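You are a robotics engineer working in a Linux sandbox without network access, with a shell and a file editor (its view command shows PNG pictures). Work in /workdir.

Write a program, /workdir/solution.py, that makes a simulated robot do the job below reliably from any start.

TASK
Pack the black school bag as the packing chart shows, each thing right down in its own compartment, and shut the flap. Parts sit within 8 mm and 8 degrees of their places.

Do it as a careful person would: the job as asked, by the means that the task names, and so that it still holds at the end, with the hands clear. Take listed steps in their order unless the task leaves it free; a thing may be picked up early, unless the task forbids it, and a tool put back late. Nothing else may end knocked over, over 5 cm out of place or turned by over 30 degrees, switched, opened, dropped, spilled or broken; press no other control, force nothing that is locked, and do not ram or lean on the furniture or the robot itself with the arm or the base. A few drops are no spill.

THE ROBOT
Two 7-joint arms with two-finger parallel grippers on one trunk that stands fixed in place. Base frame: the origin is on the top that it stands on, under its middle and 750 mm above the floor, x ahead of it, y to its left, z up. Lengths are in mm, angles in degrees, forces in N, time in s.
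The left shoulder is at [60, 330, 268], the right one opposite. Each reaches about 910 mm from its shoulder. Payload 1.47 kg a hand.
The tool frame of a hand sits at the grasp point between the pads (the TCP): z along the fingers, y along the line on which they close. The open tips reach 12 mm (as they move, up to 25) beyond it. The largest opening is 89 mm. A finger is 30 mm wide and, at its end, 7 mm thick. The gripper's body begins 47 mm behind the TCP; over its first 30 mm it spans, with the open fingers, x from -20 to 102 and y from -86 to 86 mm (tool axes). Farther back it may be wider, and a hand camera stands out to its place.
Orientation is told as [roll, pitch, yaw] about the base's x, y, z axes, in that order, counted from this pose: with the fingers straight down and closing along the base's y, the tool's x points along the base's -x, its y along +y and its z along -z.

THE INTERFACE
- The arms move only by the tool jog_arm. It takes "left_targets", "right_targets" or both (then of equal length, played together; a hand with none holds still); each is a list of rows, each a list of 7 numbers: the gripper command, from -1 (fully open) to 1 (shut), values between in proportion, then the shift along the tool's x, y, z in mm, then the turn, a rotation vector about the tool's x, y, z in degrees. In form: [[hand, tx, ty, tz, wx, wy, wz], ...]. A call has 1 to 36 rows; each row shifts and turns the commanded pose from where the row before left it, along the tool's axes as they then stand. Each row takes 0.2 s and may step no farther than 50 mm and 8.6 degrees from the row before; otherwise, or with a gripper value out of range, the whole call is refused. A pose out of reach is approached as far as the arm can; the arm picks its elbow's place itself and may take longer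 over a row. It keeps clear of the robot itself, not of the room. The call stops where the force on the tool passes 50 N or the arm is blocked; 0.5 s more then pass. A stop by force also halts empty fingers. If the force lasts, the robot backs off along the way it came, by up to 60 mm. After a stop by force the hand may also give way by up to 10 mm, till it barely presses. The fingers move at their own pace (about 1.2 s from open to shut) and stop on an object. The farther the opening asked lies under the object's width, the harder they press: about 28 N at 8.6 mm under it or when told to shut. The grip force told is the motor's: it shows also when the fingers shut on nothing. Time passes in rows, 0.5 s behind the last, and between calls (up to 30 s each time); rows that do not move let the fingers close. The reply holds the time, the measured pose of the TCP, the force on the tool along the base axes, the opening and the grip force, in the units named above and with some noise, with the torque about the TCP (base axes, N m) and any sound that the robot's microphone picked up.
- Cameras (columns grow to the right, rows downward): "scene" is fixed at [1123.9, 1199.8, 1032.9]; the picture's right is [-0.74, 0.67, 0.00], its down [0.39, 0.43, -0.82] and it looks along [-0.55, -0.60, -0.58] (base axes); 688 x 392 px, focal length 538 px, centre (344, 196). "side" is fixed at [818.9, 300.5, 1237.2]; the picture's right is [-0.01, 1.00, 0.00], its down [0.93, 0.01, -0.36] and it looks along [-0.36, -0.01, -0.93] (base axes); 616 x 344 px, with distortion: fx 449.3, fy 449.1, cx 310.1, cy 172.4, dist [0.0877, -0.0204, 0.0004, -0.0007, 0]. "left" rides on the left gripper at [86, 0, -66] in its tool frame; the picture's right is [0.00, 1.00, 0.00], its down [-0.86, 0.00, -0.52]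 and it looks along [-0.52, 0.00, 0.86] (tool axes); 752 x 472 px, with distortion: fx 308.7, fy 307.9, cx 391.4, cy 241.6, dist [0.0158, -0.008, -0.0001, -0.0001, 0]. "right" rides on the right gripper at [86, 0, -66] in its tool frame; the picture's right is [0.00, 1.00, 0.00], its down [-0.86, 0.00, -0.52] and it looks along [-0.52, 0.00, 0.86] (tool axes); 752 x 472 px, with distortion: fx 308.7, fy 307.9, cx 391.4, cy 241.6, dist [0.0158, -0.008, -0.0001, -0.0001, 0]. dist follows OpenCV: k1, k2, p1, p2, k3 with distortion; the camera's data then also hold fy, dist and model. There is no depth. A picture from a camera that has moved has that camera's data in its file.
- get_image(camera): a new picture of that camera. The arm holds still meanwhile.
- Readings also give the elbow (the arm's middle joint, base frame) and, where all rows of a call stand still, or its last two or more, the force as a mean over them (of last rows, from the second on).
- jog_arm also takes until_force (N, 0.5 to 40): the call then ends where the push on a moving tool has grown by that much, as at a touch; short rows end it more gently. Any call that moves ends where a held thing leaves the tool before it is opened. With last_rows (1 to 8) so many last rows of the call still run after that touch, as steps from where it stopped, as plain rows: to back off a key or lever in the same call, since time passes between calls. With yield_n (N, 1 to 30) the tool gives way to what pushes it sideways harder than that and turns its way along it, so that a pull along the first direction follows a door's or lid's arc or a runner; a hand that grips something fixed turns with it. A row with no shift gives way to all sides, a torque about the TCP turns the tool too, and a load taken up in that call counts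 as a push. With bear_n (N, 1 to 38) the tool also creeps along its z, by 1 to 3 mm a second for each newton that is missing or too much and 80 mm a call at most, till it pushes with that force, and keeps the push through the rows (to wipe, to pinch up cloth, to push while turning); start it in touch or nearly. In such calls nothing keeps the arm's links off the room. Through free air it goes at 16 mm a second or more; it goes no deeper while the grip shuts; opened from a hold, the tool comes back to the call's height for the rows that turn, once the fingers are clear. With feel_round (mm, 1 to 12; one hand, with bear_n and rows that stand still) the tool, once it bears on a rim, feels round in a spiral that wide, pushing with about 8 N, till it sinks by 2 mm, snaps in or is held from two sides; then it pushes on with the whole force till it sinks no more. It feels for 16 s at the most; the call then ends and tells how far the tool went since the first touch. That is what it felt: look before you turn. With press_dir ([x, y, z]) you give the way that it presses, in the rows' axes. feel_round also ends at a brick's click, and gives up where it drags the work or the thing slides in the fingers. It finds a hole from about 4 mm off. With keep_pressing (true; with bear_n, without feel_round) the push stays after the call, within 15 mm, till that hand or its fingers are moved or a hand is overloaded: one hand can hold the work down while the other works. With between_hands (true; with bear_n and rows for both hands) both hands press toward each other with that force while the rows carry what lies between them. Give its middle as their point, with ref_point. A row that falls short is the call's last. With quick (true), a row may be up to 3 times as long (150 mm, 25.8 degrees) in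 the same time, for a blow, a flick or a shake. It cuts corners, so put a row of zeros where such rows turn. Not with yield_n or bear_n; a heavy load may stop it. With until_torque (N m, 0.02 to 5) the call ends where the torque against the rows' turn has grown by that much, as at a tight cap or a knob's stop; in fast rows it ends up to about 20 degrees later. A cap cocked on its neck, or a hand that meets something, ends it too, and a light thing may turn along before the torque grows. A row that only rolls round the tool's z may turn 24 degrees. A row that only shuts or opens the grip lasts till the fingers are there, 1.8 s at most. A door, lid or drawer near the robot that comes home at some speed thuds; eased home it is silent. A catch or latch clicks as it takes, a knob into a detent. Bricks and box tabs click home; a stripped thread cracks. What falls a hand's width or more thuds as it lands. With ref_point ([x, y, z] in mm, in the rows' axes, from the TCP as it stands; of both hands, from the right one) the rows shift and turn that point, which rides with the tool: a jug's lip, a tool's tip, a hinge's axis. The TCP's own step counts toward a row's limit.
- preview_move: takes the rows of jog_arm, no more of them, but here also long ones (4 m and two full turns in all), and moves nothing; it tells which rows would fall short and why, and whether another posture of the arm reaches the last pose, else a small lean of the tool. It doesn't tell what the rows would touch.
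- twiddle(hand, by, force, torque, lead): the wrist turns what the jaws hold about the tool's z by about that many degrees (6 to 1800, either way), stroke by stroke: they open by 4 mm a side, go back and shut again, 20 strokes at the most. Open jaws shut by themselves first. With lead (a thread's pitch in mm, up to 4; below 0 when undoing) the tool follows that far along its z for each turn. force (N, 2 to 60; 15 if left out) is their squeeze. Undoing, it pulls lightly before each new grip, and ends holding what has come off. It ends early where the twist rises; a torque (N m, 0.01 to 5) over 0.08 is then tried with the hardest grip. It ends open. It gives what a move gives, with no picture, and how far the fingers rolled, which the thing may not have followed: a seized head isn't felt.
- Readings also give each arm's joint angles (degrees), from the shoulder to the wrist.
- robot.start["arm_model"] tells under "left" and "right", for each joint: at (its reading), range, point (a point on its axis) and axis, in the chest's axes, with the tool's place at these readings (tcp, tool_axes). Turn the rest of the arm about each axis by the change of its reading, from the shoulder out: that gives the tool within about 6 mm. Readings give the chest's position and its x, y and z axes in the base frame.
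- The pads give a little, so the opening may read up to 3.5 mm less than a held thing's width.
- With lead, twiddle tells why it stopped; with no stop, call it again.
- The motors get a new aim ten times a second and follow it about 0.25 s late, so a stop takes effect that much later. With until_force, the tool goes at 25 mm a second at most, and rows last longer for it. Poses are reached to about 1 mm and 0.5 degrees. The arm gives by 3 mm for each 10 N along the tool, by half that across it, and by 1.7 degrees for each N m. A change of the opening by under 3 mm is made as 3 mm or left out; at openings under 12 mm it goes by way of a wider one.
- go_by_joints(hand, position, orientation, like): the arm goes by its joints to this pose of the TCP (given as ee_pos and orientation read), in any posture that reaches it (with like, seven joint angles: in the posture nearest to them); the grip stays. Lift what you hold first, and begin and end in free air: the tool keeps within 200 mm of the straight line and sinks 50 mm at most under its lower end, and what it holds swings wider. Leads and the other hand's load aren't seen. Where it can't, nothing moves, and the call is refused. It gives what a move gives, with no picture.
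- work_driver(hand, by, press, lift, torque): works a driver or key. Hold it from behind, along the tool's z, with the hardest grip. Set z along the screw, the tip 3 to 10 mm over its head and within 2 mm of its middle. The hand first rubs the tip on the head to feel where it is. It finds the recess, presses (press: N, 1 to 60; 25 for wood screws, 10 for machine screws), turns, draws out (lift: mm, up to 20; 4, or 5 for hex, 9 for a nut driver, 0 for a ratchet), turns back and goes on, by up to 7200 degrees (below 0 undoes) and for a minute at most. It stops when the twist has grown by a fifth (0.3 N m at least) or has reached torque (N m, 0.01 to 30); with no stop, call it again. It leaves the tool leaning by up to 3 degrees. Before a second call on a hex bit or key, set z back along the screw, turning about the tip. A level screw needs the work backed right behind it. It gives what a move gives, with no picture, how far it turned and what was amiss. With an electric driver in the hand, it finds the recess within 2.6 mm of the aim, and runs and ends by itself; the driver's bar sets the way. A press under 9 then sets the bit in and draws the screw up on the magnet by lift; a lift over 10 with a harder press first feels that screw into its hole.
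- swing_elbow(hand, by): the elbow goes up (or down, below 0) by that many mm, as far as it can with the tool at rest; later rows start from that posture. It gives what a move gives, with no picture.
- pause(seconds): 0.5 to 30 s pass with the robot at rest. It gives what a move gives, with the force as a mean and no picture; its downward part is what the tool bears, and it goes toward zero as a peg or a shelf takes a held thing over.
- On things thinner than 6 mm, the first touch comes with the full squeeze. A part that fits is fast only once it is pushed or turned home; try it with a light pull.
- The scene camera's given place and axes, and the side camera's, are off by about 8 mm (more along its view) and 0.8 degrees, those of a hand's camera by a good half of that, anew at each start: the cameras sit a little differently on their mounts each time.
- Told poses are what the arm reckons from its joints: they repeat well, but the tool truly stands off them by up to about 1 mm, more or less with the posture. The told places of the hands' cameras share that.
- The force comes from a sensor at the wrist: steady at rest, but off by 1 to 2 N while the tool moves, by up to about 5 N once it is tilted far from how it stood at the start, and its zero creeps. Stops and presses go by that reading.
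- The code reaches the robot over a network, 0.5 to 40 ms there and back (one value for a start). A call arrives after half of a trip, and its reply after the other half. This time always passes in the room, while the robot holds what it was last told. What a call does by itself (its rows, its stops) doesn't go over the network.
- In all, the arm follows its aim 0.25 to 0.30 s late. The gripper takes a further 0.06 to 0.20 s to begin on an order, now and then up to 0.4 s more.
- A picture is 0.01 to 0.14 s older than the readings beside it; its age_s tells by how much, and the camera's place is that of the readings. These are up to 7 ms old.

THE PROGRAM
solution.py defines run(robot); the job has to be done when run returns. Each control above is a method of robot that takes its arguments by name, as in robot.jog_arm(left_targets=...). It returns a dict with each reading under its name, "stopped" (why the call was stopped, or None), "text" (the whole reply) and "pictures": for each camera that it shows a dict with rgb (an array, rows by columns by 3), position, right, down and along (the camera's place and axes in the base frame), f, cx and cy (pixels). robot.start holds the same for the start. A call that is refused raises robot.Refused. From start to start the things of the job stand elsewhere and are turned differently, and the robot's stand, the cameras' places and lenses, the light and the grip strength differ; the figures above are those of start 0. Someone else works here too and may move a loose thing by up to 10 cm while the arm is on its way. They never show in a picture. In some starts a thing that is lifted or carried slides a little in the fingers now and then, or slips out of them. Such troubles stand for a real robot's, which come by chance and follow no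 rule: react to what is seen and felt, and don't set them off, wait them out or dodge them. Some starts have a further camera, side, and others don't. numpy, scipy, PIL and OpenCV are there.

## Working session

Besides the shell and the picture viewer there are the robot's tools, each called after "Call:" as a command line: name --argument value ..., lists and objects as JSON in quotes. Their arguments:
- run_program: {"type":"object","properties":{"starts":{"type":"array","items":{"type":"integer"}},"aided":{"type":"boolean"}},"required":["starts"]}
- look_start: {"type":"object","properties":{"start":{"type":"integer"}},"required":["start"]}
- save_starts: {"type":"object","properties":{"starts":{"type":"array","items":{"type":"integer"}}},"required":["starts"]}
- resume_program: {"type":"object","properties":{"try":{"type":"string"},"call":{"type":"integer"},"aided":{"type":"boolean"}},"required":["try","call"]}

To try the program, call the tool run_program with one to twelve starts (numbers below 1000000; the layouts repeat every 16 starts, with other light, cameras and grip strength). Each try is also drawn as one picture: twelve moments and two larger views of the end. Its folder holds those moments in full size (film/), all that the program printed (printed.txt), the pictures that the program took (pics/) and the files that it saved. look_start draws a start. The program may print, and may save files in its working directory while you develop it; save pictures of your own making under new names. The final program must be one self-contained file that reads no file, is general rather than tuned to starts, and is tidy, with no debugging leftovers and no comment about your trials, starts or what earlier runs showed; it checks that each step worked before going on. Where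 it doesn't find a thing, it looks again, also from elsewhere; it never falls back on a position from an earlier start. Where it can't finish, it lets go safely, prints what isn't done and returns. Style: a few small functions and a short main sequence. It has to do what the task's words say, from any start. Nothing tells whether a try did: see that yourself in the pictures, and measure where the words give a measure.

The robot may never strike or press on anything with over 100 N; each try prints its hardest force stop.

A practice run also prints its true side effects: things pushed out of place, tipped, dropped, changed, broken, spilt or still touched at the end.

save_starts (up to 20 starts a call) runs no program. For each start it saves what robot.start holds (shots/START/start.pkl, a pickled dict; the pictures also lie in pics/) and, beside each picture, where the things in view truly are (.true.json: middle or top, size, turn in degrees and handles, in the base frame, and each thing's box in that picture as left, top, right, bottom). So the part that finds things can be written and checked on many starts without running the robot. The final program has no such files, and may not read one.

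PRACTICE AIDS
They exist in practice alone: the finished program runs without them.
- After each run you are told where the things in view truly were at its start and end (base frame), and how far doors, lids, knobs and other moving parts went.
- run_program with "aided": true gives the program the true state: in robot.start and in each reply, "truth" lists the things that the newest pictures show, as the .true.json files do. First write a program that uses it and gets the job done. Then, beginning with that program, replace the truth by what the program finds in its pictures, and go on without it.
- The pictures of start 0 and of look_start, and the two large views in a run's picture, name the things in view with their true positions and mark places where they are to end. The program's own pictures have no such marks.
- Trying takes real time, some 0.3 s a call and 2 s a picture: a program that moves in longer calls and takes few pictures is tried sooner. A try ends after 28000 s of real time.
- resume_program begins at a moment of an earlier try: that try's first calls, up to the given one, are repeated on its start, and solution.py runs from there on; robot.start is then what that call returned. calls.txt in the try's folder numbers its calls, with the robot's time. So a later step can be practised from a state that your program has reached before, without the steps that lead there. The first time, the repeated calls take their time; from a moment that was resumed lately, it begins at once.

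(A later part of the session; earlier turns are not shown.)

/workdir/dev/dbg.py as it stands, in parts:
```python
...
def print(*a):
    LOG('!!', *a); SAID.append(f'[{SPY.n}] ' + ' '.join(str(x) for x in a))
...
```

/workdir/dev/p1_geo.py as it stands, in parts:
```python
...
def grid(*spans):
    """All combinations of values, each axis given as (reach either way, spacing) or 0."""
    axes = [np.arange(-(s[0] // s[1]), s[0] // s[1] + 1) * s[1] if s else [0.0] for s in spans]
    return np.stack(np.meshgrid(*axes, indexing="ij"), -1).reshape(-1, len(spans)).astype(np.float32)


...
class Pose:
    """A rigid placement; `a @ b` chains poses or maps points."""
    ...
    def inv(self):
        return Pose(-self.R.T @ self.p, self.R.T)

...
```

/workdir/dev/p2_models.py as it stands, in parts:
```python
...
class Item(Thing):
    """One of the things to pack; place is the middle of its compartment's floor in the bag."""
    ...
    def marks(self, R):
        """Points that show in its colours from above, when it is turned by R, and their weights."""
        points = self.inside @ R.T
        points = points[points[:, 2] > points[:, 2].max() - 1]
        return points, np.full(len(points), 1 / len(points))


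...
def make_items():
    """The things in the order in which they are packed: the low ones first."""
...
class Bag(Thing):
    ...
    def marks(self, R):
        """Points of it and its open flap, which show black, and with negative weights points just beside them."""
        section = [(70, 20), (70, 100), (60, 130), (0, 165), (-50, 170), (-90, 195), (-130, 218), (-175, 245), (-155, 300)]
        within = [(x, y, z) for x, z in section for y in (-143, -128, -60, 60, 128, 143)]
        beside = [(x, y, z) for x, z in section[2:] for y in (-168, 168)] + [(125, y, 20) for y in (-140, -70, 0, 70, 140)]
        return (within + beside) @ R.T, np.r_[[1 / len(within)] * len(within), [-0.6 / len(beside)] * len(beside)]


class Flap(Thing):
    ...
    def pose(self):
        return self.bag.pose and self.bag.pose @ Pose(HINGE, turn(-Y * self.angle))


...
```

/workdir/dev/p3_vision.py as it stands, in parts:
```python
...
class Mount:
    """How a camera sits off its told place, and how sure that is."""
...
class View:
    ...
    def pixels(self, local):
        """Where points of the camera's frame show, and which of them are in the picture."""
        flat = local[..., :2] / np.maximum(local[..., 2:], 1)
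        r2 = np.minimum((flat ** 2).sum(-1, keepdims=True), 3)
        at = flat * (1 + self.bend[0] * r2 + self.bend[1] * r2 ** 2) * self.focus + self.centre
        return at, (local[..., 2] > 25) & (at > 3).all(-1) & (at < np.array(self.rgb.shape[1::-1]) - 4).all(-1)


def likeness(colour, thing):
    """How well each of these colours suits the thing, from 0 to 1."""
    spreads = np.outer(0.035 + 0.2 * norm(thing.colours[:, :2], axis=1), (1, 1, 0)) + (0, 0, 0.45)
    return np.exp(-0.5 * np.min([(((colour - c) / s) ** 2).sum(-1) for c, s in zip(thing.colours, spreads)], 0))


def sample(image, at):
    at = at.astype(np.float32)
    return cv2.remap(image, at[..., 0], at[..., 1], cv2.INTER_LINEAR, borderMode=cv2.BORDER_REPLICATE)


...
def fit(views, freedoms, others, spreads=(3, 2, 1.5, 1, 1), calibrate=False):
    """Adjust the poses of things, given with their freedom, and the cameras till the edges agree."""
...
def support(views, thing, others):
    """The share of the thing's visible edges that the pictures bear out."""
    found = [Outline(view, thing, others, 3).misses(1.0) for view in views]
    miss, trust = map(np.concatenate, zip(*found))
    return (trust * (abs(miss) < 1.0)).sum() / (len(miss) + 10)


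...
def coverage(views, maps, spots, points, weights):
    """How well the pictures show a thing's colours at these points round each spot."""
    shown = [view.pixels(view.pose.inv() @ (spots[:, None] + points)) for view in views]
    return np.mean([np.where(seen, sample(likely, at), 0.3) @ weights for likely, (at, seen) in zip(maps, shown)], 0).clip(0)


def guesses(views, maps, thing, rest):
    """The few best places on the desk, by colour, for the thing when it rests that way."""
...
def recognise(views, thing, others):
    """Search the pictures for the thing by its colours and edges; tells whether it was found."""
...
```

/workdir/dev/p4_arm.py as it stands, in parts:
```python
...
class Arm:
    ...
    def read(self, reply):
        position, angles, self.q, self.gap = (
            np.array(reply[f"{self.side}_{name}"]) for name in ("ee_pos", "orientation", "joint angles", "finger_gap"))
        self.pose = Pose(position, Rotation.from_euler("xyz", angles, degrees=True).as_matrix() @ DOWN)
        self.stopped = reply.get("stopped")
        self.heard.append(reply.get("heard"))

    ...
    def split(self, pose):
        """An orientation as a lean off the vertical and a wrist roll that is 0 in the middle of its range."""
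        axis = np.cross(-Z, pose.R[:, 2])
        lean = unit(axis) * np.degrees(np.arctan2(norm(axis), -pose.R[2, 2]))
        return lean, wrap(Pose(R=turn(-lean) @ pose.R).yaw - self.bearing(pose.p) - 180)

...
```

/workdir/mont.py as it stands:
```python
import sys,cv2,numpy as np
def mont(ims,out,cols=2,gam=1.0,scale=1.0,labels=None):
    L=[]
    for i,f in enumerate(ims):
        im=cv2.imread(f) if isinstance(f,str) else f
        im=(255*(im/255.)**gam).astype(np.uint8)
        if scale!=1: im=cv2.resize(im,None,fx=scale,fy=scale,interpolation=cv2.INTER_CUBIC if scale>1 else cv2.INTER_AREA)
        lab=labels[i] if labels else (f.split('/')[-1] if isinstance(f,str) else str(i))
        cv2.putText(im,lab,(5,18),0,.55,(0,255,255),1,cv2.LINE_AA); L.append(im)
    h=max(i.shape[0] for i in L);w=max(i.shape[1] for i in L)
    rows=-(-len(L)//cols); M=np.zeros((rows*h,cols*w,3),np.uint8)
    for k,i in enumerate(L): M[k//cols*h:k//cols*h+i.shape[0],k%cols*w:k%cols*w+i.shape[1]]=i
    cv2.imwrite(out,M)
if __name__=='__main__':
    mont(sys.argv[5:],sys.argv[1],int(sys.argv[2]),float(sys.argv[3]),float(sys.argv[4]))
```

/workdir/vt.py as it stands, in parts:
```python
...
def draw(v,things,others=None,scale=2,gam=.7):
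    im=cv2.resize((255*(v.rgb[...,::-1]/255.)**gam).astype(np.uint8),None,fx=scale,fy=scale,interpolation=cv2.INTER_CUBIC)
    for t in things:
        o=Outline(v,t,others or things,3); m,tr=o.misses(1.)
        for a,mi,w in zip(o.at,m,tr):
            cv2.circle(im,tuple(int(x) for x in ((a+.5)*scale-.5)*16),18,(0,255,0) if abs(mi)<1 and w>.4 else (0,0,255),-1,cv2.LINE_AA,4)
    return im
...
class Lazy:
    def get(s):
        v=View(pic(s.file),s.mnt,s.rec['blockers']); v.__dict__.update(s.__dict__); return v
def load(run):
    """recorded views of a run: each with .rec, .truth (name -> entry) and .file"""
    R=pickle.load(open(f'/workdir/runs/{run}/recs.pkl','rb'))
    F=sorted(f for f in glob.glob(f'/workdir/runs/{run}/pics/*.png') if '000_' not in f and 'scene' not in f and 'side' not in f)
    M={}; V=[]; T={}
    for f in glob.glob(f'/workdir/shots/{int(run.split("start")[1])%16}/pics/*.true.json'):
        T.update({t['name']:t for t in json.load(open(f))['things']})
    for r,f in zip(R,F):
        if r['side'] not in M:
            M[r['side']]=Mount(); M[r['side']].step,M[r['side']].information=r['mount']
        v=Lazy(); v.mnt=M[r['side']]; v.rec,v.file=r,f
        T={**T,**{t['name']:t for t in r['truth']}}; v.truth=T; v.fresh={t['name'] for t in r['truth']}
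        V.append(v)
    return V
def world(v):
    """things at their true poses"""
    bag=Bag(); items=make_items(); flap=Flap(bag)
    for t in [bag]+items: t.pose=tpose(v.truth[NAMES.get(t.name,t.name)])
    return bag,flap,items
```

```bash
cd /workdir && awk '/\[5[5-9]\]|\[6[0-9]\]|\[70\]/{p=1} /\[7[1-9]\]/{p=0} p' runs/014_start0/log.txt | cut -c1-200 | head -30; echo; grep -n -B9 -A1 '^!! pack' runs/014_start3/log.txt | head -14 | cut -c1-200; echo;  grep -n -B7 -A1 '^!! pack' runs/014_start8/log.txt | head -9 | cut -c1-200; cat d1.py
```

```text
  [55] 100.7 jog_ L [394.4, 148.1, 184.8] [0.3, 0.9, -91.0] F[0.0, 0.1, -0.1] gap 38.3 q[9, -15, 19, 139, 5, 55, 114] 
  [56] 102.2 jog_ L [394.4, 149.3, 330.1] [0.3, 1.0, -91.0] F[0.1, 0.1, -0.1] gap 38.3 q[11, -20, 15, 119, 4, 80, 114] 
  [57] 103.8 jog_ L [394.2, 148.5, 330.2] [0.2, 1.0, -90.9] F[0.2, 0.2, 0.0] gap 88.8 q[11, -20, 15, 119, 4, 80, 114] 
follow track_bag school bag 0.96 [340.1 226.7  -0. ] [ 0.  0. -1.] ['58:0.96', '59:0.94'] err [ 0.1 -1.3 -0. ] yaw 89.0 tilt 0
follow seated red dictionary 0.88 [395.6 149.   91.2] [-0.3  0.1 -1.3] ['58:0.84', '59:0.81'] err [-0.4 -1.   1.2] yaw 89.0 tilt 0
seated red dictionary True [ 0.8  1.2  1.2 -0.3  0.1 -0.4] err [-0.4 -1.   1.2] yaw 89.0 tilt 0
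  [60] 105.2 jog_ L [394.2, 148.4, 330.2] [0.2, 1.0, -90.9] F[0.2, 0.2, 0.1] gap 88.8 q[11, -20, 15, 119, 4, 80, 114] 
  [61] 116.7 go_b L [418.7, 520.5, 352.4] [0.0, -1.9, -180.0] F[0.0, -0.1, 0.3] gap 88.8 q[45, -27, -56, 108, -23, 90, -7] 
  [63] 119.0 go_b L [380.1, 497.0, 353.6] [0.1, 12.0, -89.7] F[0.2, 0.0, -0.1] gap 88.8 q[-20, -27, 0, 124, -11, 79, 72] 
recognise flowered pencil case False 0.3 None  
  [65] 121.8 go_b L [475.5, 360.5, 378.8] [0.2, -41.9, -133.2] F[0.1, 0.2, 0.3] gap 88.8 q[-16, 19, -2, 72, 24, 125, 36] 
  [66] 122.5 jog_ R [470.0, 89.1, 378.7] [0.2, -41.9, 131.0] F[-0.1, 0.2, -0.2] gap 88.8 q[29, 26, 0, 66, 41, 96, 80] 
  [67] 124.3 go_b R [418.3, -120.5, 351.9] [0.1, -2.0, 179.9] F[0.0, 0.1, -0.2] gap 88.8 q[30, -11, 0, 108, 1, 85, 30] 
  [69] 127.1 go_b R [379.9, -97.0, 353.6] [0.3, 11.9, 90.1] F[-0.2, 0.1, -0.5] gap 88.8 q[39, -9, 3, 106, -8, 92, 131] 
recognise flowered pencil case True 0.3 [482.1 -81.9  83.7] [-0.   0.3 -1.1] ['68:0.69', '70:0.32'] err [  66.1 -590.9   63.7] yaw -179.0 tilt 90
!! pack: the right arm finds no free way

342-  [258] 418.8 jog_ L [493.5, 333.6, 378.4] [0.4, -42.0, -137.7] F[-0.7, -1.4, 0.1] gap 88.4 q[-13, 23, -1, 65, 24, 127, 37] 
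343-  [259] 420.7 go_b L [377.2, 227.3, 342.9] [0.2, -2.0, -179.9] F[-0.8, -0.6, 0.4] gap 88.4 q[17, -26, 0, 123, 1, 85, 17] 
344-  [261] 423.6 go_b L [368.7, 192.9, 340.1] [-0.1, 12.1, -90.1] F[-1.1, 0.3, 0.5] gap 88.4 q[29, -22, 2, 120, -10, 89, 121] 
345-recognise document case False 0.3 [368.  227.3  86.8] [-0.1 -0.  -4.9] ['260:0.38', '262:0.10'] err [ 84.  370.3  -2.2] yaw 99.0 tilt 0
346-  [263] 427.5 jog_ L [368.8, 192.9, 340.1] [-0.1, 12.1, -90.2] F[-1.2, 0.3, 0.6] gap 88.4 q[29, -22, 2, 120, -10, 89, 121] 
347-  [264] 431.2 go_b L [419.4, 520.1, 352.4] [0.0, -2.0, 179.8] F[-0.6, -0.4, 0.6] gap 88.4 q[-25, -12, -2, 109, -1, 85, -27] 
348-  [266] 434.0 go_b L [380.5, 496.6, 354.6] [0.2, 12.1, -90.0] F[-1.3, 0.2, 0.5] gap 88.4 q[-20, -27, 0, 124, -11, 79, 71] 
349-recognise document case True 0.4 [329.  170.6  83.6] [-0.1 -0.  -5.3] ['265:0.40', '267:0.68'] err [ 45.  313.6  -5.4] yaw 99.0 tilt 0
350-  [268] 438.4 go_b L [494.8, 334.1, 378.5] [-0.2, -41.9, -137.3] F[-0.3, -1.4, 0.4] gap 88.4 q[-11, 24, -3, 64, 25, 128, 37] 
351:!! pack: the right arm finds no free way
352-  [269] 439.4 jog_ R [467.5, 63.3, 378.3] [-0.1, -42.1, 126.4] F[0.6, -0.7, 0.0] gap 88.8 q[26, 19, 2, 77, 41, 92, 79] 
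353-  [270] 440.9 go_b R [338.8, 170.8, 343.1] [0.0, -1.8, 179.8] F[0.0, -0.4, -0.1] gap 88.8 q[61, 22, -1, 70, 2, 90, 60] 
354-  [272] 444.2 go_b R [313.8, 193.2, 388.9] [0.0, 12.1, 125.0] F[0.0, -0.2, -0.7] gap 88.8 q[70, 44, -4, 24, -9, 118, 119] 
355-recognise document case True 0.32 [329.  165.3  83.4] [-0.  -0.  -5.6] ['271:0.52', '273:0.53'] err [ 45.  308.3  -5.6] yaw 99.0 tilt 0

32-recognise white magazine True 0.75 [ 300.5 -136.5   84.7] [-0.2 -0.1 -9.8] ['27:0.90', '29:0.78'] err [ 0.5  0.5 -1.3] yaw 81.0 tilt 0
33-recognise document case True 0.69 [ 252.9 -128.4   87. ] [-0.1  0.1 -9.8] ['27:0.86', '29:0.80'] err [-0.1  0.6 -2. ] yaw 81.0 tilt 0
34-  [30] 66.9 go_b R [475.5, 51.4, 378.6] [0.2, -42.1, 132.0] F[0.1, -0.2, -0.3] gap 88.8 q[24, 24, 1, 69, 40, 99, 76] 
35-  [31] 67.7 jog_ L [474.0, 323.5, 378.9] [0.0, -41.9, -131.7] F[-0.5, 0.1, -0.2] gap 88.8 q[-13, 15, -2, 77, 26, 122, 40] 
36-  [32] 69.7 go_b L [365.7, 499.0, 279.2] [0.2, -1.9, 179.8] F[-0.3, -0.1, 0.1] gap 88.8 q[-4, -25, -20, 131, -9, 75, -20] 
37-  [34] 72.4 go_b L [357.3, 464.5, 276.7] [0.0, 12.0, -89.9] F[-0.3, 0.0, 0.0] gap 88.8 q[-17, -33, 0, 140, -12, 70, 77] 
38-recognise red dictionary True 0.9 [357.3 498.9  51.7] [ 0.  -0.1 -2.4] ['33:0.69', '35:0.62'] err [ 0.3 -1.1 -2.3] yaw 88.0 tilt 0
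39:!! pack: the left arm finds no free way
40-  [36] 74.2 jog_ L [357.3, 464.6, 276.7] [-0.1, 12.0, -89.9] F[0.1, -0.1, -0.2] gap 88.8 q[-17, -33, 0, 140, -12, 70, 77] 
exec(open('/workdir/dry.py').read().split("if __name__")[0]); VERB=False
CNT=[0]
def probe(s,arm,routes,gap,*but):
    who=inspect.stack(0)[1].function
    if who==WHO: CNT[0]+=1
    if who!=WHO or CNT[0]<K: return _E(s,arm,routes,gap,*but)
    ob=s.obstacles(arm,*but); ev=s.obstacles(arm)
    for i,(goals,tag) in enumerate(routes):
        if i>=N: break
        poses=arm.path(goals[0],goals,50,12)
        hc=[clearance(solids(p,hand_boxes(gap)),ob) for p in poses]; out=[]
        for q in arm.postures(poses[0]):
            q0=q; rm=99
            for k,p in enumerate(poses):
                q1=arm.solve(q,p,6)
                if q1 is None: out.append(f'{q0[0]:.0f}:ik@{k}{q.round()}'); break
                q=q1; r=arm.room(q,ob)
                if r<rm: rm=r; w=(k,int(np.argmin([clearance(l[None],ob) for l in arm.links(q)])),q[1].round())
            else: out.append(f'{q0[0]:.0f}:{rm:.0f}@{w[0]}b{w[1]}j{w[2]}s{arm.room_swinging(arm.q,q0,ev):.0f}')
        print(i,'hand',round(min(hc)),'@',np.argmin(hc),'/',len(poses),*out[:6])
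    import os; sys.stdout.flush(); os._exit(0)
Scene.enter=probe
WHO,K,N=sys.argv[2],int(sys.argv[3]),int(sys.argv[4]); R=Fake(int(sys.argv[1])); run(R)
```

```bash
cd /workdir && cat > ev7.py <<'EOF'
# recognise from scratch in pairs of look_round pictures; args: mode(all|first) runs
exec(open('/workdir/vt.py').read())
for run in sys.argv[2:]:
    V=[v for v in load(run) if 'look_round' in v.rec['stack']]
    P=list(zip(V[::2],V[1::2]))
    for a,b in (P[:2] if sys.argv[1]=='first' else P):
        vs=[a.get(),b.get()]; bag,flap,items=world(b); bag.pose=Pose(*b.rec['poses']['school bag']); true={t:t.pose for t in items}; out=[]; t0=time.time()
        for t in items:
            t.pose=true[t] if norm((bag.pose.inv()@true[t].p)[1])<160 else None
        for t in [t for t in items if not t.pose]:
            near=norm(true[t].p[:2]-(vs[0].pose.p[:2]+vs[1].pose.p[:2])/2)<300
            ok=recognise(vs,t,[bag,flap]+items); e=ok and norm(t.pose.p-true[t].p); nm=f"{t.name.split()[-2][:3]}{t.name.split()[-1][:3]}"
            if ok and e<6: out.append(f"{nm} {t.merit:.2f}")
            elif ok or near:
                m,P_=t.merit,t.pose; t.pose=true[t]; fit(vs,{t:t.freedom},[bag,flap]+items)
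                maps=[likeness(v.colour,t).astype(np.float32) for v in vs]
                out.append(f"{nm} "+(f"FALSE {m:.2f} e{e:.0f}" if ok else 'MISS')+f" (s{support(vs,t,[bag,flap]+items):.2f} c{coverage(vs,maps,t.pose.p[None],*t.marks(t.pose.R))[0]:.2f})"); t.pose=P_
        print(run[4:],a.rec['call'],*out,f'{time.time()-t0:.0f}s',sep=' | ',flush=True)
EOF
(OMP_NUM_THREADS=1 python ev7.py first 014_start0 014_start3 > /tmp/a.txt &  OMP_NUM_THREADS=1 python ev7.py first 014_start8 014_start9 > /tmp/b.txt; wait); cat /tmp/a.txt /tmp/b.txt; grep -h '^recog' runs/014_start3/log.txt | head -16 | cut -c1-150
```

```text
start0 | 21 | reddic 0.67 | pencas MISS (s0.50 c0.33) | teafla MISS (s0.75 c0.55) | 8s
start0 | 27 | pentin 0.55 | exeboo 0.73 | reaboo 0.82 | whimag 0.81 | doccas 0.69 | 15s
start3 | 21 | reddic FALSE 0.55 e8 (s0.48 c0.71) | pencas 0.46 | teafla FALSE 0.31 e7 (s0.43 c0.40) | 9s
start3 | 27 | pentin 0.60 | exeboo 0.78 | reaboo 0.80 | whimag 0.76 | doccas 0.66 | 11s
start8 | 21 | reddic 0.82 | pencas 0.44 | teafla 0.53 | 10s
start8 | 27 | pentin 0.59 | exeboo 0.74 | reaboo 0.71 | whimag 0.75 | doccas 0.69 | 15s
start9 | 21 | reddic 0.76 | pencas 0.42 | teafla MISS (s0.66 c0.53) | 9s
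start9 | 27 | pentin 0.61 | exeboo 0.75 | reaboo 0.81 | whimag 0.70 | doccas 0.57 | 13s
recognise school bag True 0.74 [344.4 208.8  -0. ] [ 0.   0.  -5.3] ['4:0.39'] err [-4.6 -1.2 -0. ] yaw 85.0 tilt 0
recognise red dictionary True 0.82 [337.4 506.2  52.1] [0.2 0.2 6.6] ['21:0.90', '23:0.86'] err [-0.6 -0.8 -1.9] yaw 97.0 tilt 0
recognise flowered pencil case True 0.4 [412.6 524.9  21.3] [-74.5  65.7  74.5] ['21:0.31', '23:0.49'] err [-4.4 -0.1  1.3] yaw -173.0 tilt 90
recognise teal flask True 0.54 [264.9 571.1  82.9] [  0.    0.3 -87.3] ['21:0.67', '23:0.84'] err [-0.1 -0.9  0.9] yaw 97.0 tilt 0
recognise pencil tin False 0.3 None  
recognise green exercise book False 0.3 None  
recognise beige reading book False 0.3 None  
recognise white magazine False 0.3 None  
recognise document case True 0.3 [368.  227.3  86.8] [-0.1 -0.  -4.9] ['21:0.49', '23:0.62'] err [ 84.  370.3  -2.2] yaw 99.0 tilt 0
recognise pencil tin True 0.6 [ 473.1 -114.1   85.7] [-0.1 -0.1  9. ] ['27:0.28', '29:0.35'] err [ 0.1 -1.1 -2.3] yaw 99.0 tilt 0
recognise green exercise book True 0.78 [ 425.8 -121.1   78.5] [-0.2 -0.2  9. ] ['27:0.92', '29:0.83'] err [-0.2 -0.1 -1.5] yaw 99.0 tilt 0
recognise beige reading book True 0.8 [ 378.1 -128.7   81.7] [-0.1 -0.   9. ] ['27:0.86', '29:0.88'] err [-0.9 -0.7 -1.3] yaw 99.0 tilt 0
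recognise white magazine True 0.76 [ 330.7 -136.2   84.4] [-0.2 -0.1  9.1] ['27:0.90', '29:0.90'] err [-0.3 -0.2 -1.6] yaw 99.0 tilt 0
recognise red dictionary True 0.91 [337.6 506.1  51.8] [0.3 0.  6.6] ['33:0.92', '35:0.86'] err [-0.4 -0.9 -2.2] yaw 97.0 tilt 0
recognise flowered pencil case True 0.4 [416.5 524.4  20.4] [-74.2  65.9  74.2] ['62:0.48', '64:0.43'] err [-0.5 -0.6  0.4] yaw -173.0 tilt 90
recognise flowered pencil case True 0.53 [409.6 569.3  81.7] [  0.2  -0.1 -46.5] ['84:0.73', '86:0.69'] err [-0.4 -0.7 -1.3] yaw 45.0 tilt 0
```

```bash
cd /workdir && python - <<'EOF'
s=open('vt.py').read()
s=s.replace("""        if r['side'] not in M:
            M[r['side']]=Mount(); M[r['side']].step,M[r['side']].information=r['mount']
""","""        M.setdefault(r['side'],Mount()); M[r['side']].step,M[r['side']].information=r['mount']
""")
open('vt.py','w').write(s)
EOF
(OMP_NUM_THREADS=1 python ev7.py first 014_start0 014_start3 > /tmp/a.txt &  OMP_NUM_THREADS=1 python ev7.py first 014_start8 014_start9 > /tmp/b.txt; wait); cat /tmp/a.txt /tmp/b.txt
cat > sv.py <<'EOF'
# draw true poses (fitted) of named things in the views with these call numbers: run names calls...
exec(open('/workdir/vt.py').read())
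ims=[]; crop=int(sys.argv[1])
for spec in sys.argv[2:]:
    run,name,calls=spec.split(':'); A=[v for v in load(run) if str(v.rec['call']) in calls.split(',')]
    vs=[a.get() for a in A]; bag,flap,items=world(A[-1]); al=[bag,flap]+items; t=[t for t in al if name in t.name][0]
    fit(vs,{t:t.freedom},al)
    for v in vs:
        im=draw(v,[t],al); c=(2*v.pixels(v.pose.inv()@t.pose.p)[0]).astype(int); x,y=np.clip(c-crop,0,np.array(im.shape[1::-1])-2*crop)
        ims.append(im[y:y+2*crop,x:x+2*crop])
mont(ims,'/tmp/m.png',min(4,len(ims)))
EOF
python sv.py 190 014_start0:flower:21,23,62,64 014_start9:flower:21,23 014_start3:flower:62,64
```

```text
start0 | 21 | reddic 0.74 | pencas MISS (s0.50 c0.46) | teafla MISS (s0.76 c0.55) | 6s
start0 | 27 | pentin 0.55 | exeboo 0.73 | reaboo 0.82 | whimag 0.81 | doccas 0.69 | 10s
start3 | 21 | reddic 0.82 | pencas 0.40 | teafla 0.54 | doccas FALSE 0.30 e380 (s0.00 c0.30) | 6s
start3 | 27 | pentin 0.60 | exeboo 0.78 | reaboo 0.80 | whimag 0.76 | doccas 0.66 | 11s
start8 | 21 | reddic 0.82 | pencas 0.37 | teafla 0.52 | 7s
start8 | 27 | pentin 0.59 | exeboo 0.74 | reaboo 0.71 | whimag 0.75 | doccas 0.69 | 11s
start9 | 21 | reddic 0.78 | pencas 0.41 | teafla 0.46 | 6s
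start9 | 27 | pentin 0.61 | exeboo 0.75 | reaboo 0.81 | whimag 0.70 | doccas 0.57 | 13s
```

View /tmp/m.png

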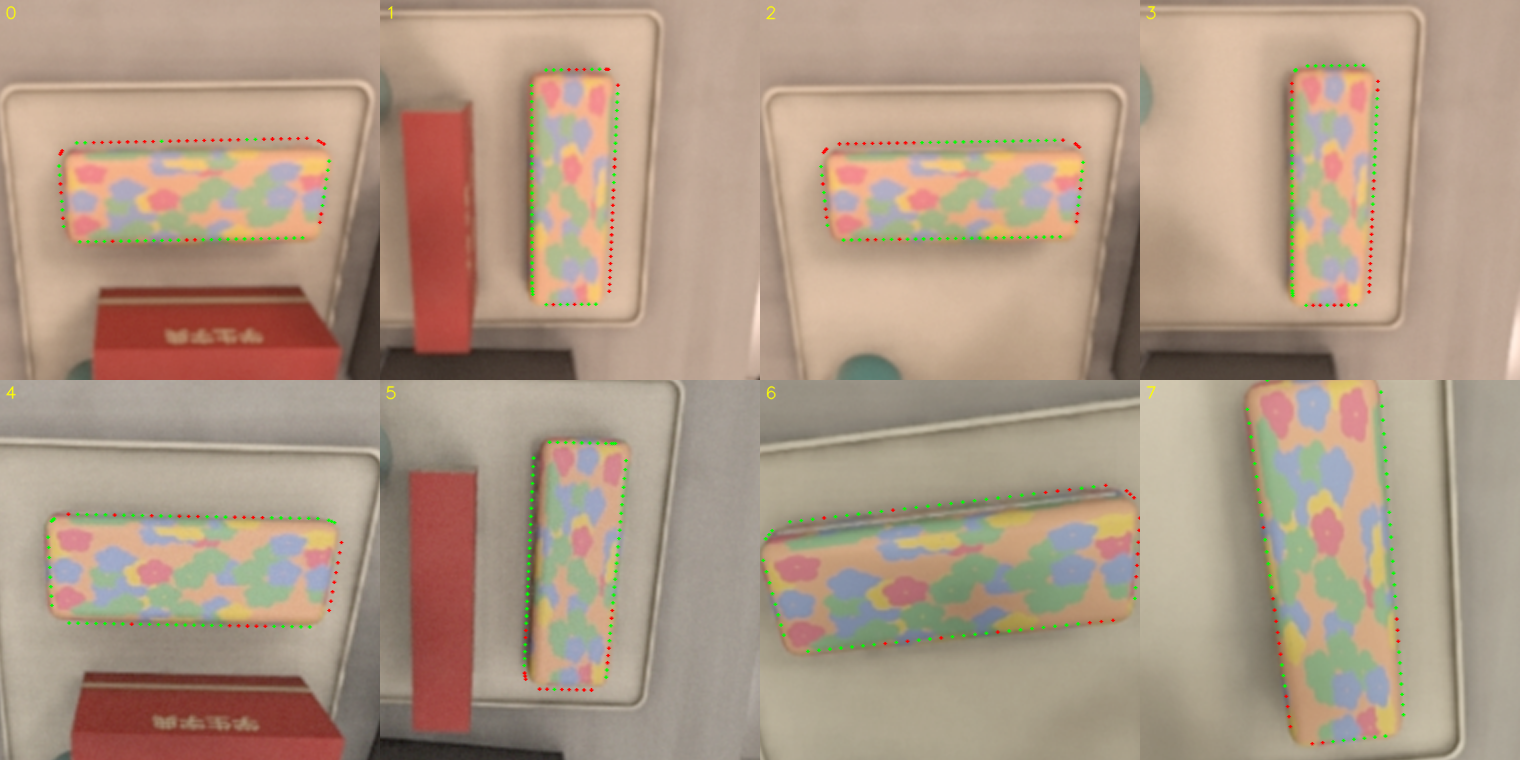

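```bash
cd /workdir && cat > sf.py <<'EOF'
exec(open('/workdir/vt.py').read())
sets=[]
for run in ('014_start0','014_start3','014_start8','014_start9','012_start1'):
    A=[v for v in load(run) if 'look_round' in v.rec['stack']]
    for a,b in zip(A[::2],A[1::2]):
        bag,flap,items=world(b); t=items[1]
        if a.rec['side']=='left' and abs((bag.pose.inv()@t.pose.p)[1])>170 and norm(t.pose.p[:2]-b.rec['told'][0][:2])<170 and a.rec['call']<130:
            sets.append(([a.get(),b.get()],t.pose,[bag,flap,items[0],items[2]]))
print(len(sets),sum(abs(s[1].R[2,2])>.9 for s in sets))
for size,r in product([(32,54,158),(32,52,158),(32,51,157),(31,51,157),(32,50,156),(30,50,156)],(4,7,10)):
    t=Item('x',size,(0,0,0),make_items()[1].colours,r); out=[[],[]]
    for V,P,al in sets:
        t.pose=P
        for v in V: v.slack=np.zeros(6)
        fit(V,{t:t.freedom},al); out[int(abs(P.R[2,2])>.9)].append(support(V,t,al))
    print(size,r,'lying %.2f min %.2f standing %.2f'%(np.mean(out[0]),min(out[0]),np.mean(out[1])))
EOF
OMP_NUM_THREADS=1 python sf.py
```

```text
23 4
(32, 54, 158) 4 lying 0.61 min 0.36 standing 0.61
(32, 54, 158) 7 lying 0.61 min 0.43 standing 0.82
(32, 54, 158) 10 lying 0.58 min 0.42 standing 0.64
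(32, 52, 158) 4 lying 0.56 min 0.44 standing 0.68
(32, 52, 158) 7 lying 0.59 min 0.48 standing 0.79
(32, 52, 158) 10 lying 0.60 min 0.52 standing 0.68
(32, 51, 157) 4 lying 0.61 min 0.47 standing 0.73
(32, 51, 157) 7 lying 0.60 min 0.52 standing 0.72
(32, 51, 157) 10 lying 0.61 min 0.51 standing 0.66
(31, 51, 157) 4 lying 0.62 min 0.50 standing 0.79
(31, 51, 157) 7 lying 0.61 min 0.49 standing 0.67
(31, 51, 157) 10 lying 0.62 min 0.54 standing 0.63
(32, 50, 156) 4 lying 0.62 min 0.47 standing 0.79
(32, 50, 156) 7 lying 0.63 min 0.51 standing 0.68
(32, 50, 156) 10 lying 0.65 min 0.53 standing 0.62
(30, 50, 156) 4 lying 0.63 min 0.48 standing 0.71
(30, 50, 156) 7 lying 0.64 min 0.55 standing 0.62
(30, 50, 156) 10 lying 0.66 min 0.55 standing 0.61
```

```bash
cd /workdir && cat > gs.py <<'EOF'
exec(open('/workdir/vt.py').read())
for spec in sys.argv[1:]:
    run,name,calls=spec.split(':'); A=[v for v in load(run) if str(v.rec['call']) in calls.split(',')]
    vs=[a.get() for a in A]; bag,flap,items=world(A[-1]); al=[bag,flap]+items; t=[t for t in al if name in t.name][0]
    maps=[likeness(v.colour,t).astype(np.float32) for v in vs]
    print(spec,t.pose.p,coverage(vs,maps,t.pose.p[None],*t.marks(t.pose.R)))
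    for k,rest in enumerate(t.rests):
        print(' ',k,*[f'{s:.2f} {(p.p-t.pose.p).round()}' for s,p in guesses(vs,maps,t,rest)])
EOF
python gs.py 014_start0:flask:21,23 014_start9:flask:21,23 014_start0:flower:21,23 014_start8:flower:21,23
cat > km.py <<'EOF'
exec(open('/workdir/vt.py').read())
C=[]
for run in ('014_start0','014_start3','014_start8','014_start9','012_start1'):
    A=[v for v in load(run) if 'look_round' in v.rec['stack']][:14]; n=0
    for a in A:
        bag,flap,items=world(a); t=items[1]
        if a.rec['side']=='left' and abs((bag.pose.inv()@t.pose.p)[1])>170 and norm(t.pose.p[:2]-a.rec['told'][0][:2])<170 and n<4:
            v=a.get(); n+=1; t.inside=grid((1,.1),(1,.1),(1,.05))*(t.size/2-3)
            P=t.inside@t.pose.R.T; P=P[P[:,2]>P[:,2].max()-.5]
            c=sample(v.colour,v.pixels(v.pose.inv()@(t.pose.p+P))[0][None])[0]; C.append(c)
C=np.vstack(C).astype(np.float32); t=make_items()[1]; print(len(C),likeness(C,t).mean())
for k in (6,8,10):
    _,l,cen=cv2.kmeans(C*np.float32([1,1,.1]),k,None,(3,100,1e-4),5,cv2.KMEANS_PP_CENTERS); t.colours=cen/np.float32([1,1,.1])
    print(k,likeness(C,t).mean(),[(*np.round(c.astype(float),2).tolist(),round(float((l==i).mean()),2)) for i,c in enumerate(t.colours)])
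EOF
python km.py
```

```text
014_start0:flask:21,23 [270. 571.  82.] [0.54]
  0 0.54 [ 0. -1.  1.] 0.39 [45. -6.  1.] 0.34 [40. 19.  1.]
  1 0.61 [-40.  29. -50.] 0.61 [-15.  19. -50.] 0.55 [ 10.  14. -50.]
  2 0.60 [  5.   9. -50.] 0.59 [-20.  24. -50.] 0.55 [ 30.   9. -50.]
014_start9:flask:21,23 [287. 582.  82.] [0.54]
  0 0.51 [ 3. -2.  1.] 0.36 [ 43. -12.   1.] 0.33 [43. 18.  1.]
  1 0.58 [-12.  23. -50.] 0.56 [-37.  33. -50.] 0.50 [ 13.  13. -50.]
  2 0.56 [  8.  13. -50.] 0.54 [-17.  23. -50.] 0.49 [ 33.  13. -50.]
014_start0:flower:21,23 [416. 509.  20.] [0.44]
  0 0.36 [29. -9. 64.] 0.35 [-1. -9. 64.] 0.34 [29. 16. 64.]
  1 0.51 [-1.  1.  1.] 0.49 [-6. 36.  1.] 0.48 [ -1. -34.   1.]
  2 0.50 [-6. -9. 12.] 0.47 [-6. 31. 12.] 0.47 [  9. -29.  12.]
014_start8:flower:21,23 [437. 506.  20.] [0.51]
  0 0.60 [-207.  219.   64.] 0.48 [-187.  204.   64.] 0.35 [ 23. -21.  64.]
  1 0.57 [-2. -1.  1.] 0.49 [  3. -31.   1.] 0.47 [ 3. 29.  1.]
  2 0.48 [ -2. -11.  12.] 0.46 [ 3. 29. 12.] 0.44 [  8. -36.  12.]
14820 0.5734297755790841
6 0.6414893003034692 [(-0.22, -0.19, 0.09, 0.27), (0.21, -0.18, 0.18, 0.3), (-0.13, 0.23, 0.18, 0.19), (0.07, 0.02, 0.2, 0.1), (0.11, -0.51, 0.14, 0.06), (0.49, 0.11, 0.1, 0.09)]
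8 0.7281150478174699 [(0.23, -0.17, 0.18, 0.26), (-0.25, -0.2, 0.08, 0.21), (-0.12, 0.26, 0.18, 0.16), (0.5, 0.11, 0.09, 0.09), (0.12, -0.53, 0.14, 0.05), (0.09, 0.05, 0.21, 0.08), (-0.01, -0.21, 0.14, 0.1), (-0.18, 0.06, 0.15, 0.06)]
10 0.7707713254640698 [(0.22, -0.19, 0.18, 0.22), (-0.25, -0.2, 0.08, 0.2), (-0.13, 0.27, 0.18, 0.14), (0.37, -0.02, 0.13, 0.04), (0.14, -0.03, 0.21, 0.07), (0.11, -0.53, 0.14, 0.05), (0.53, 0.14, 0.09, 0.06), (-0.19, 0.05, 0.14, 0.05), (0.01, 0.13, 0.2, 0.06), (-0.02, -0.21, 0.14, 0.1)]
```

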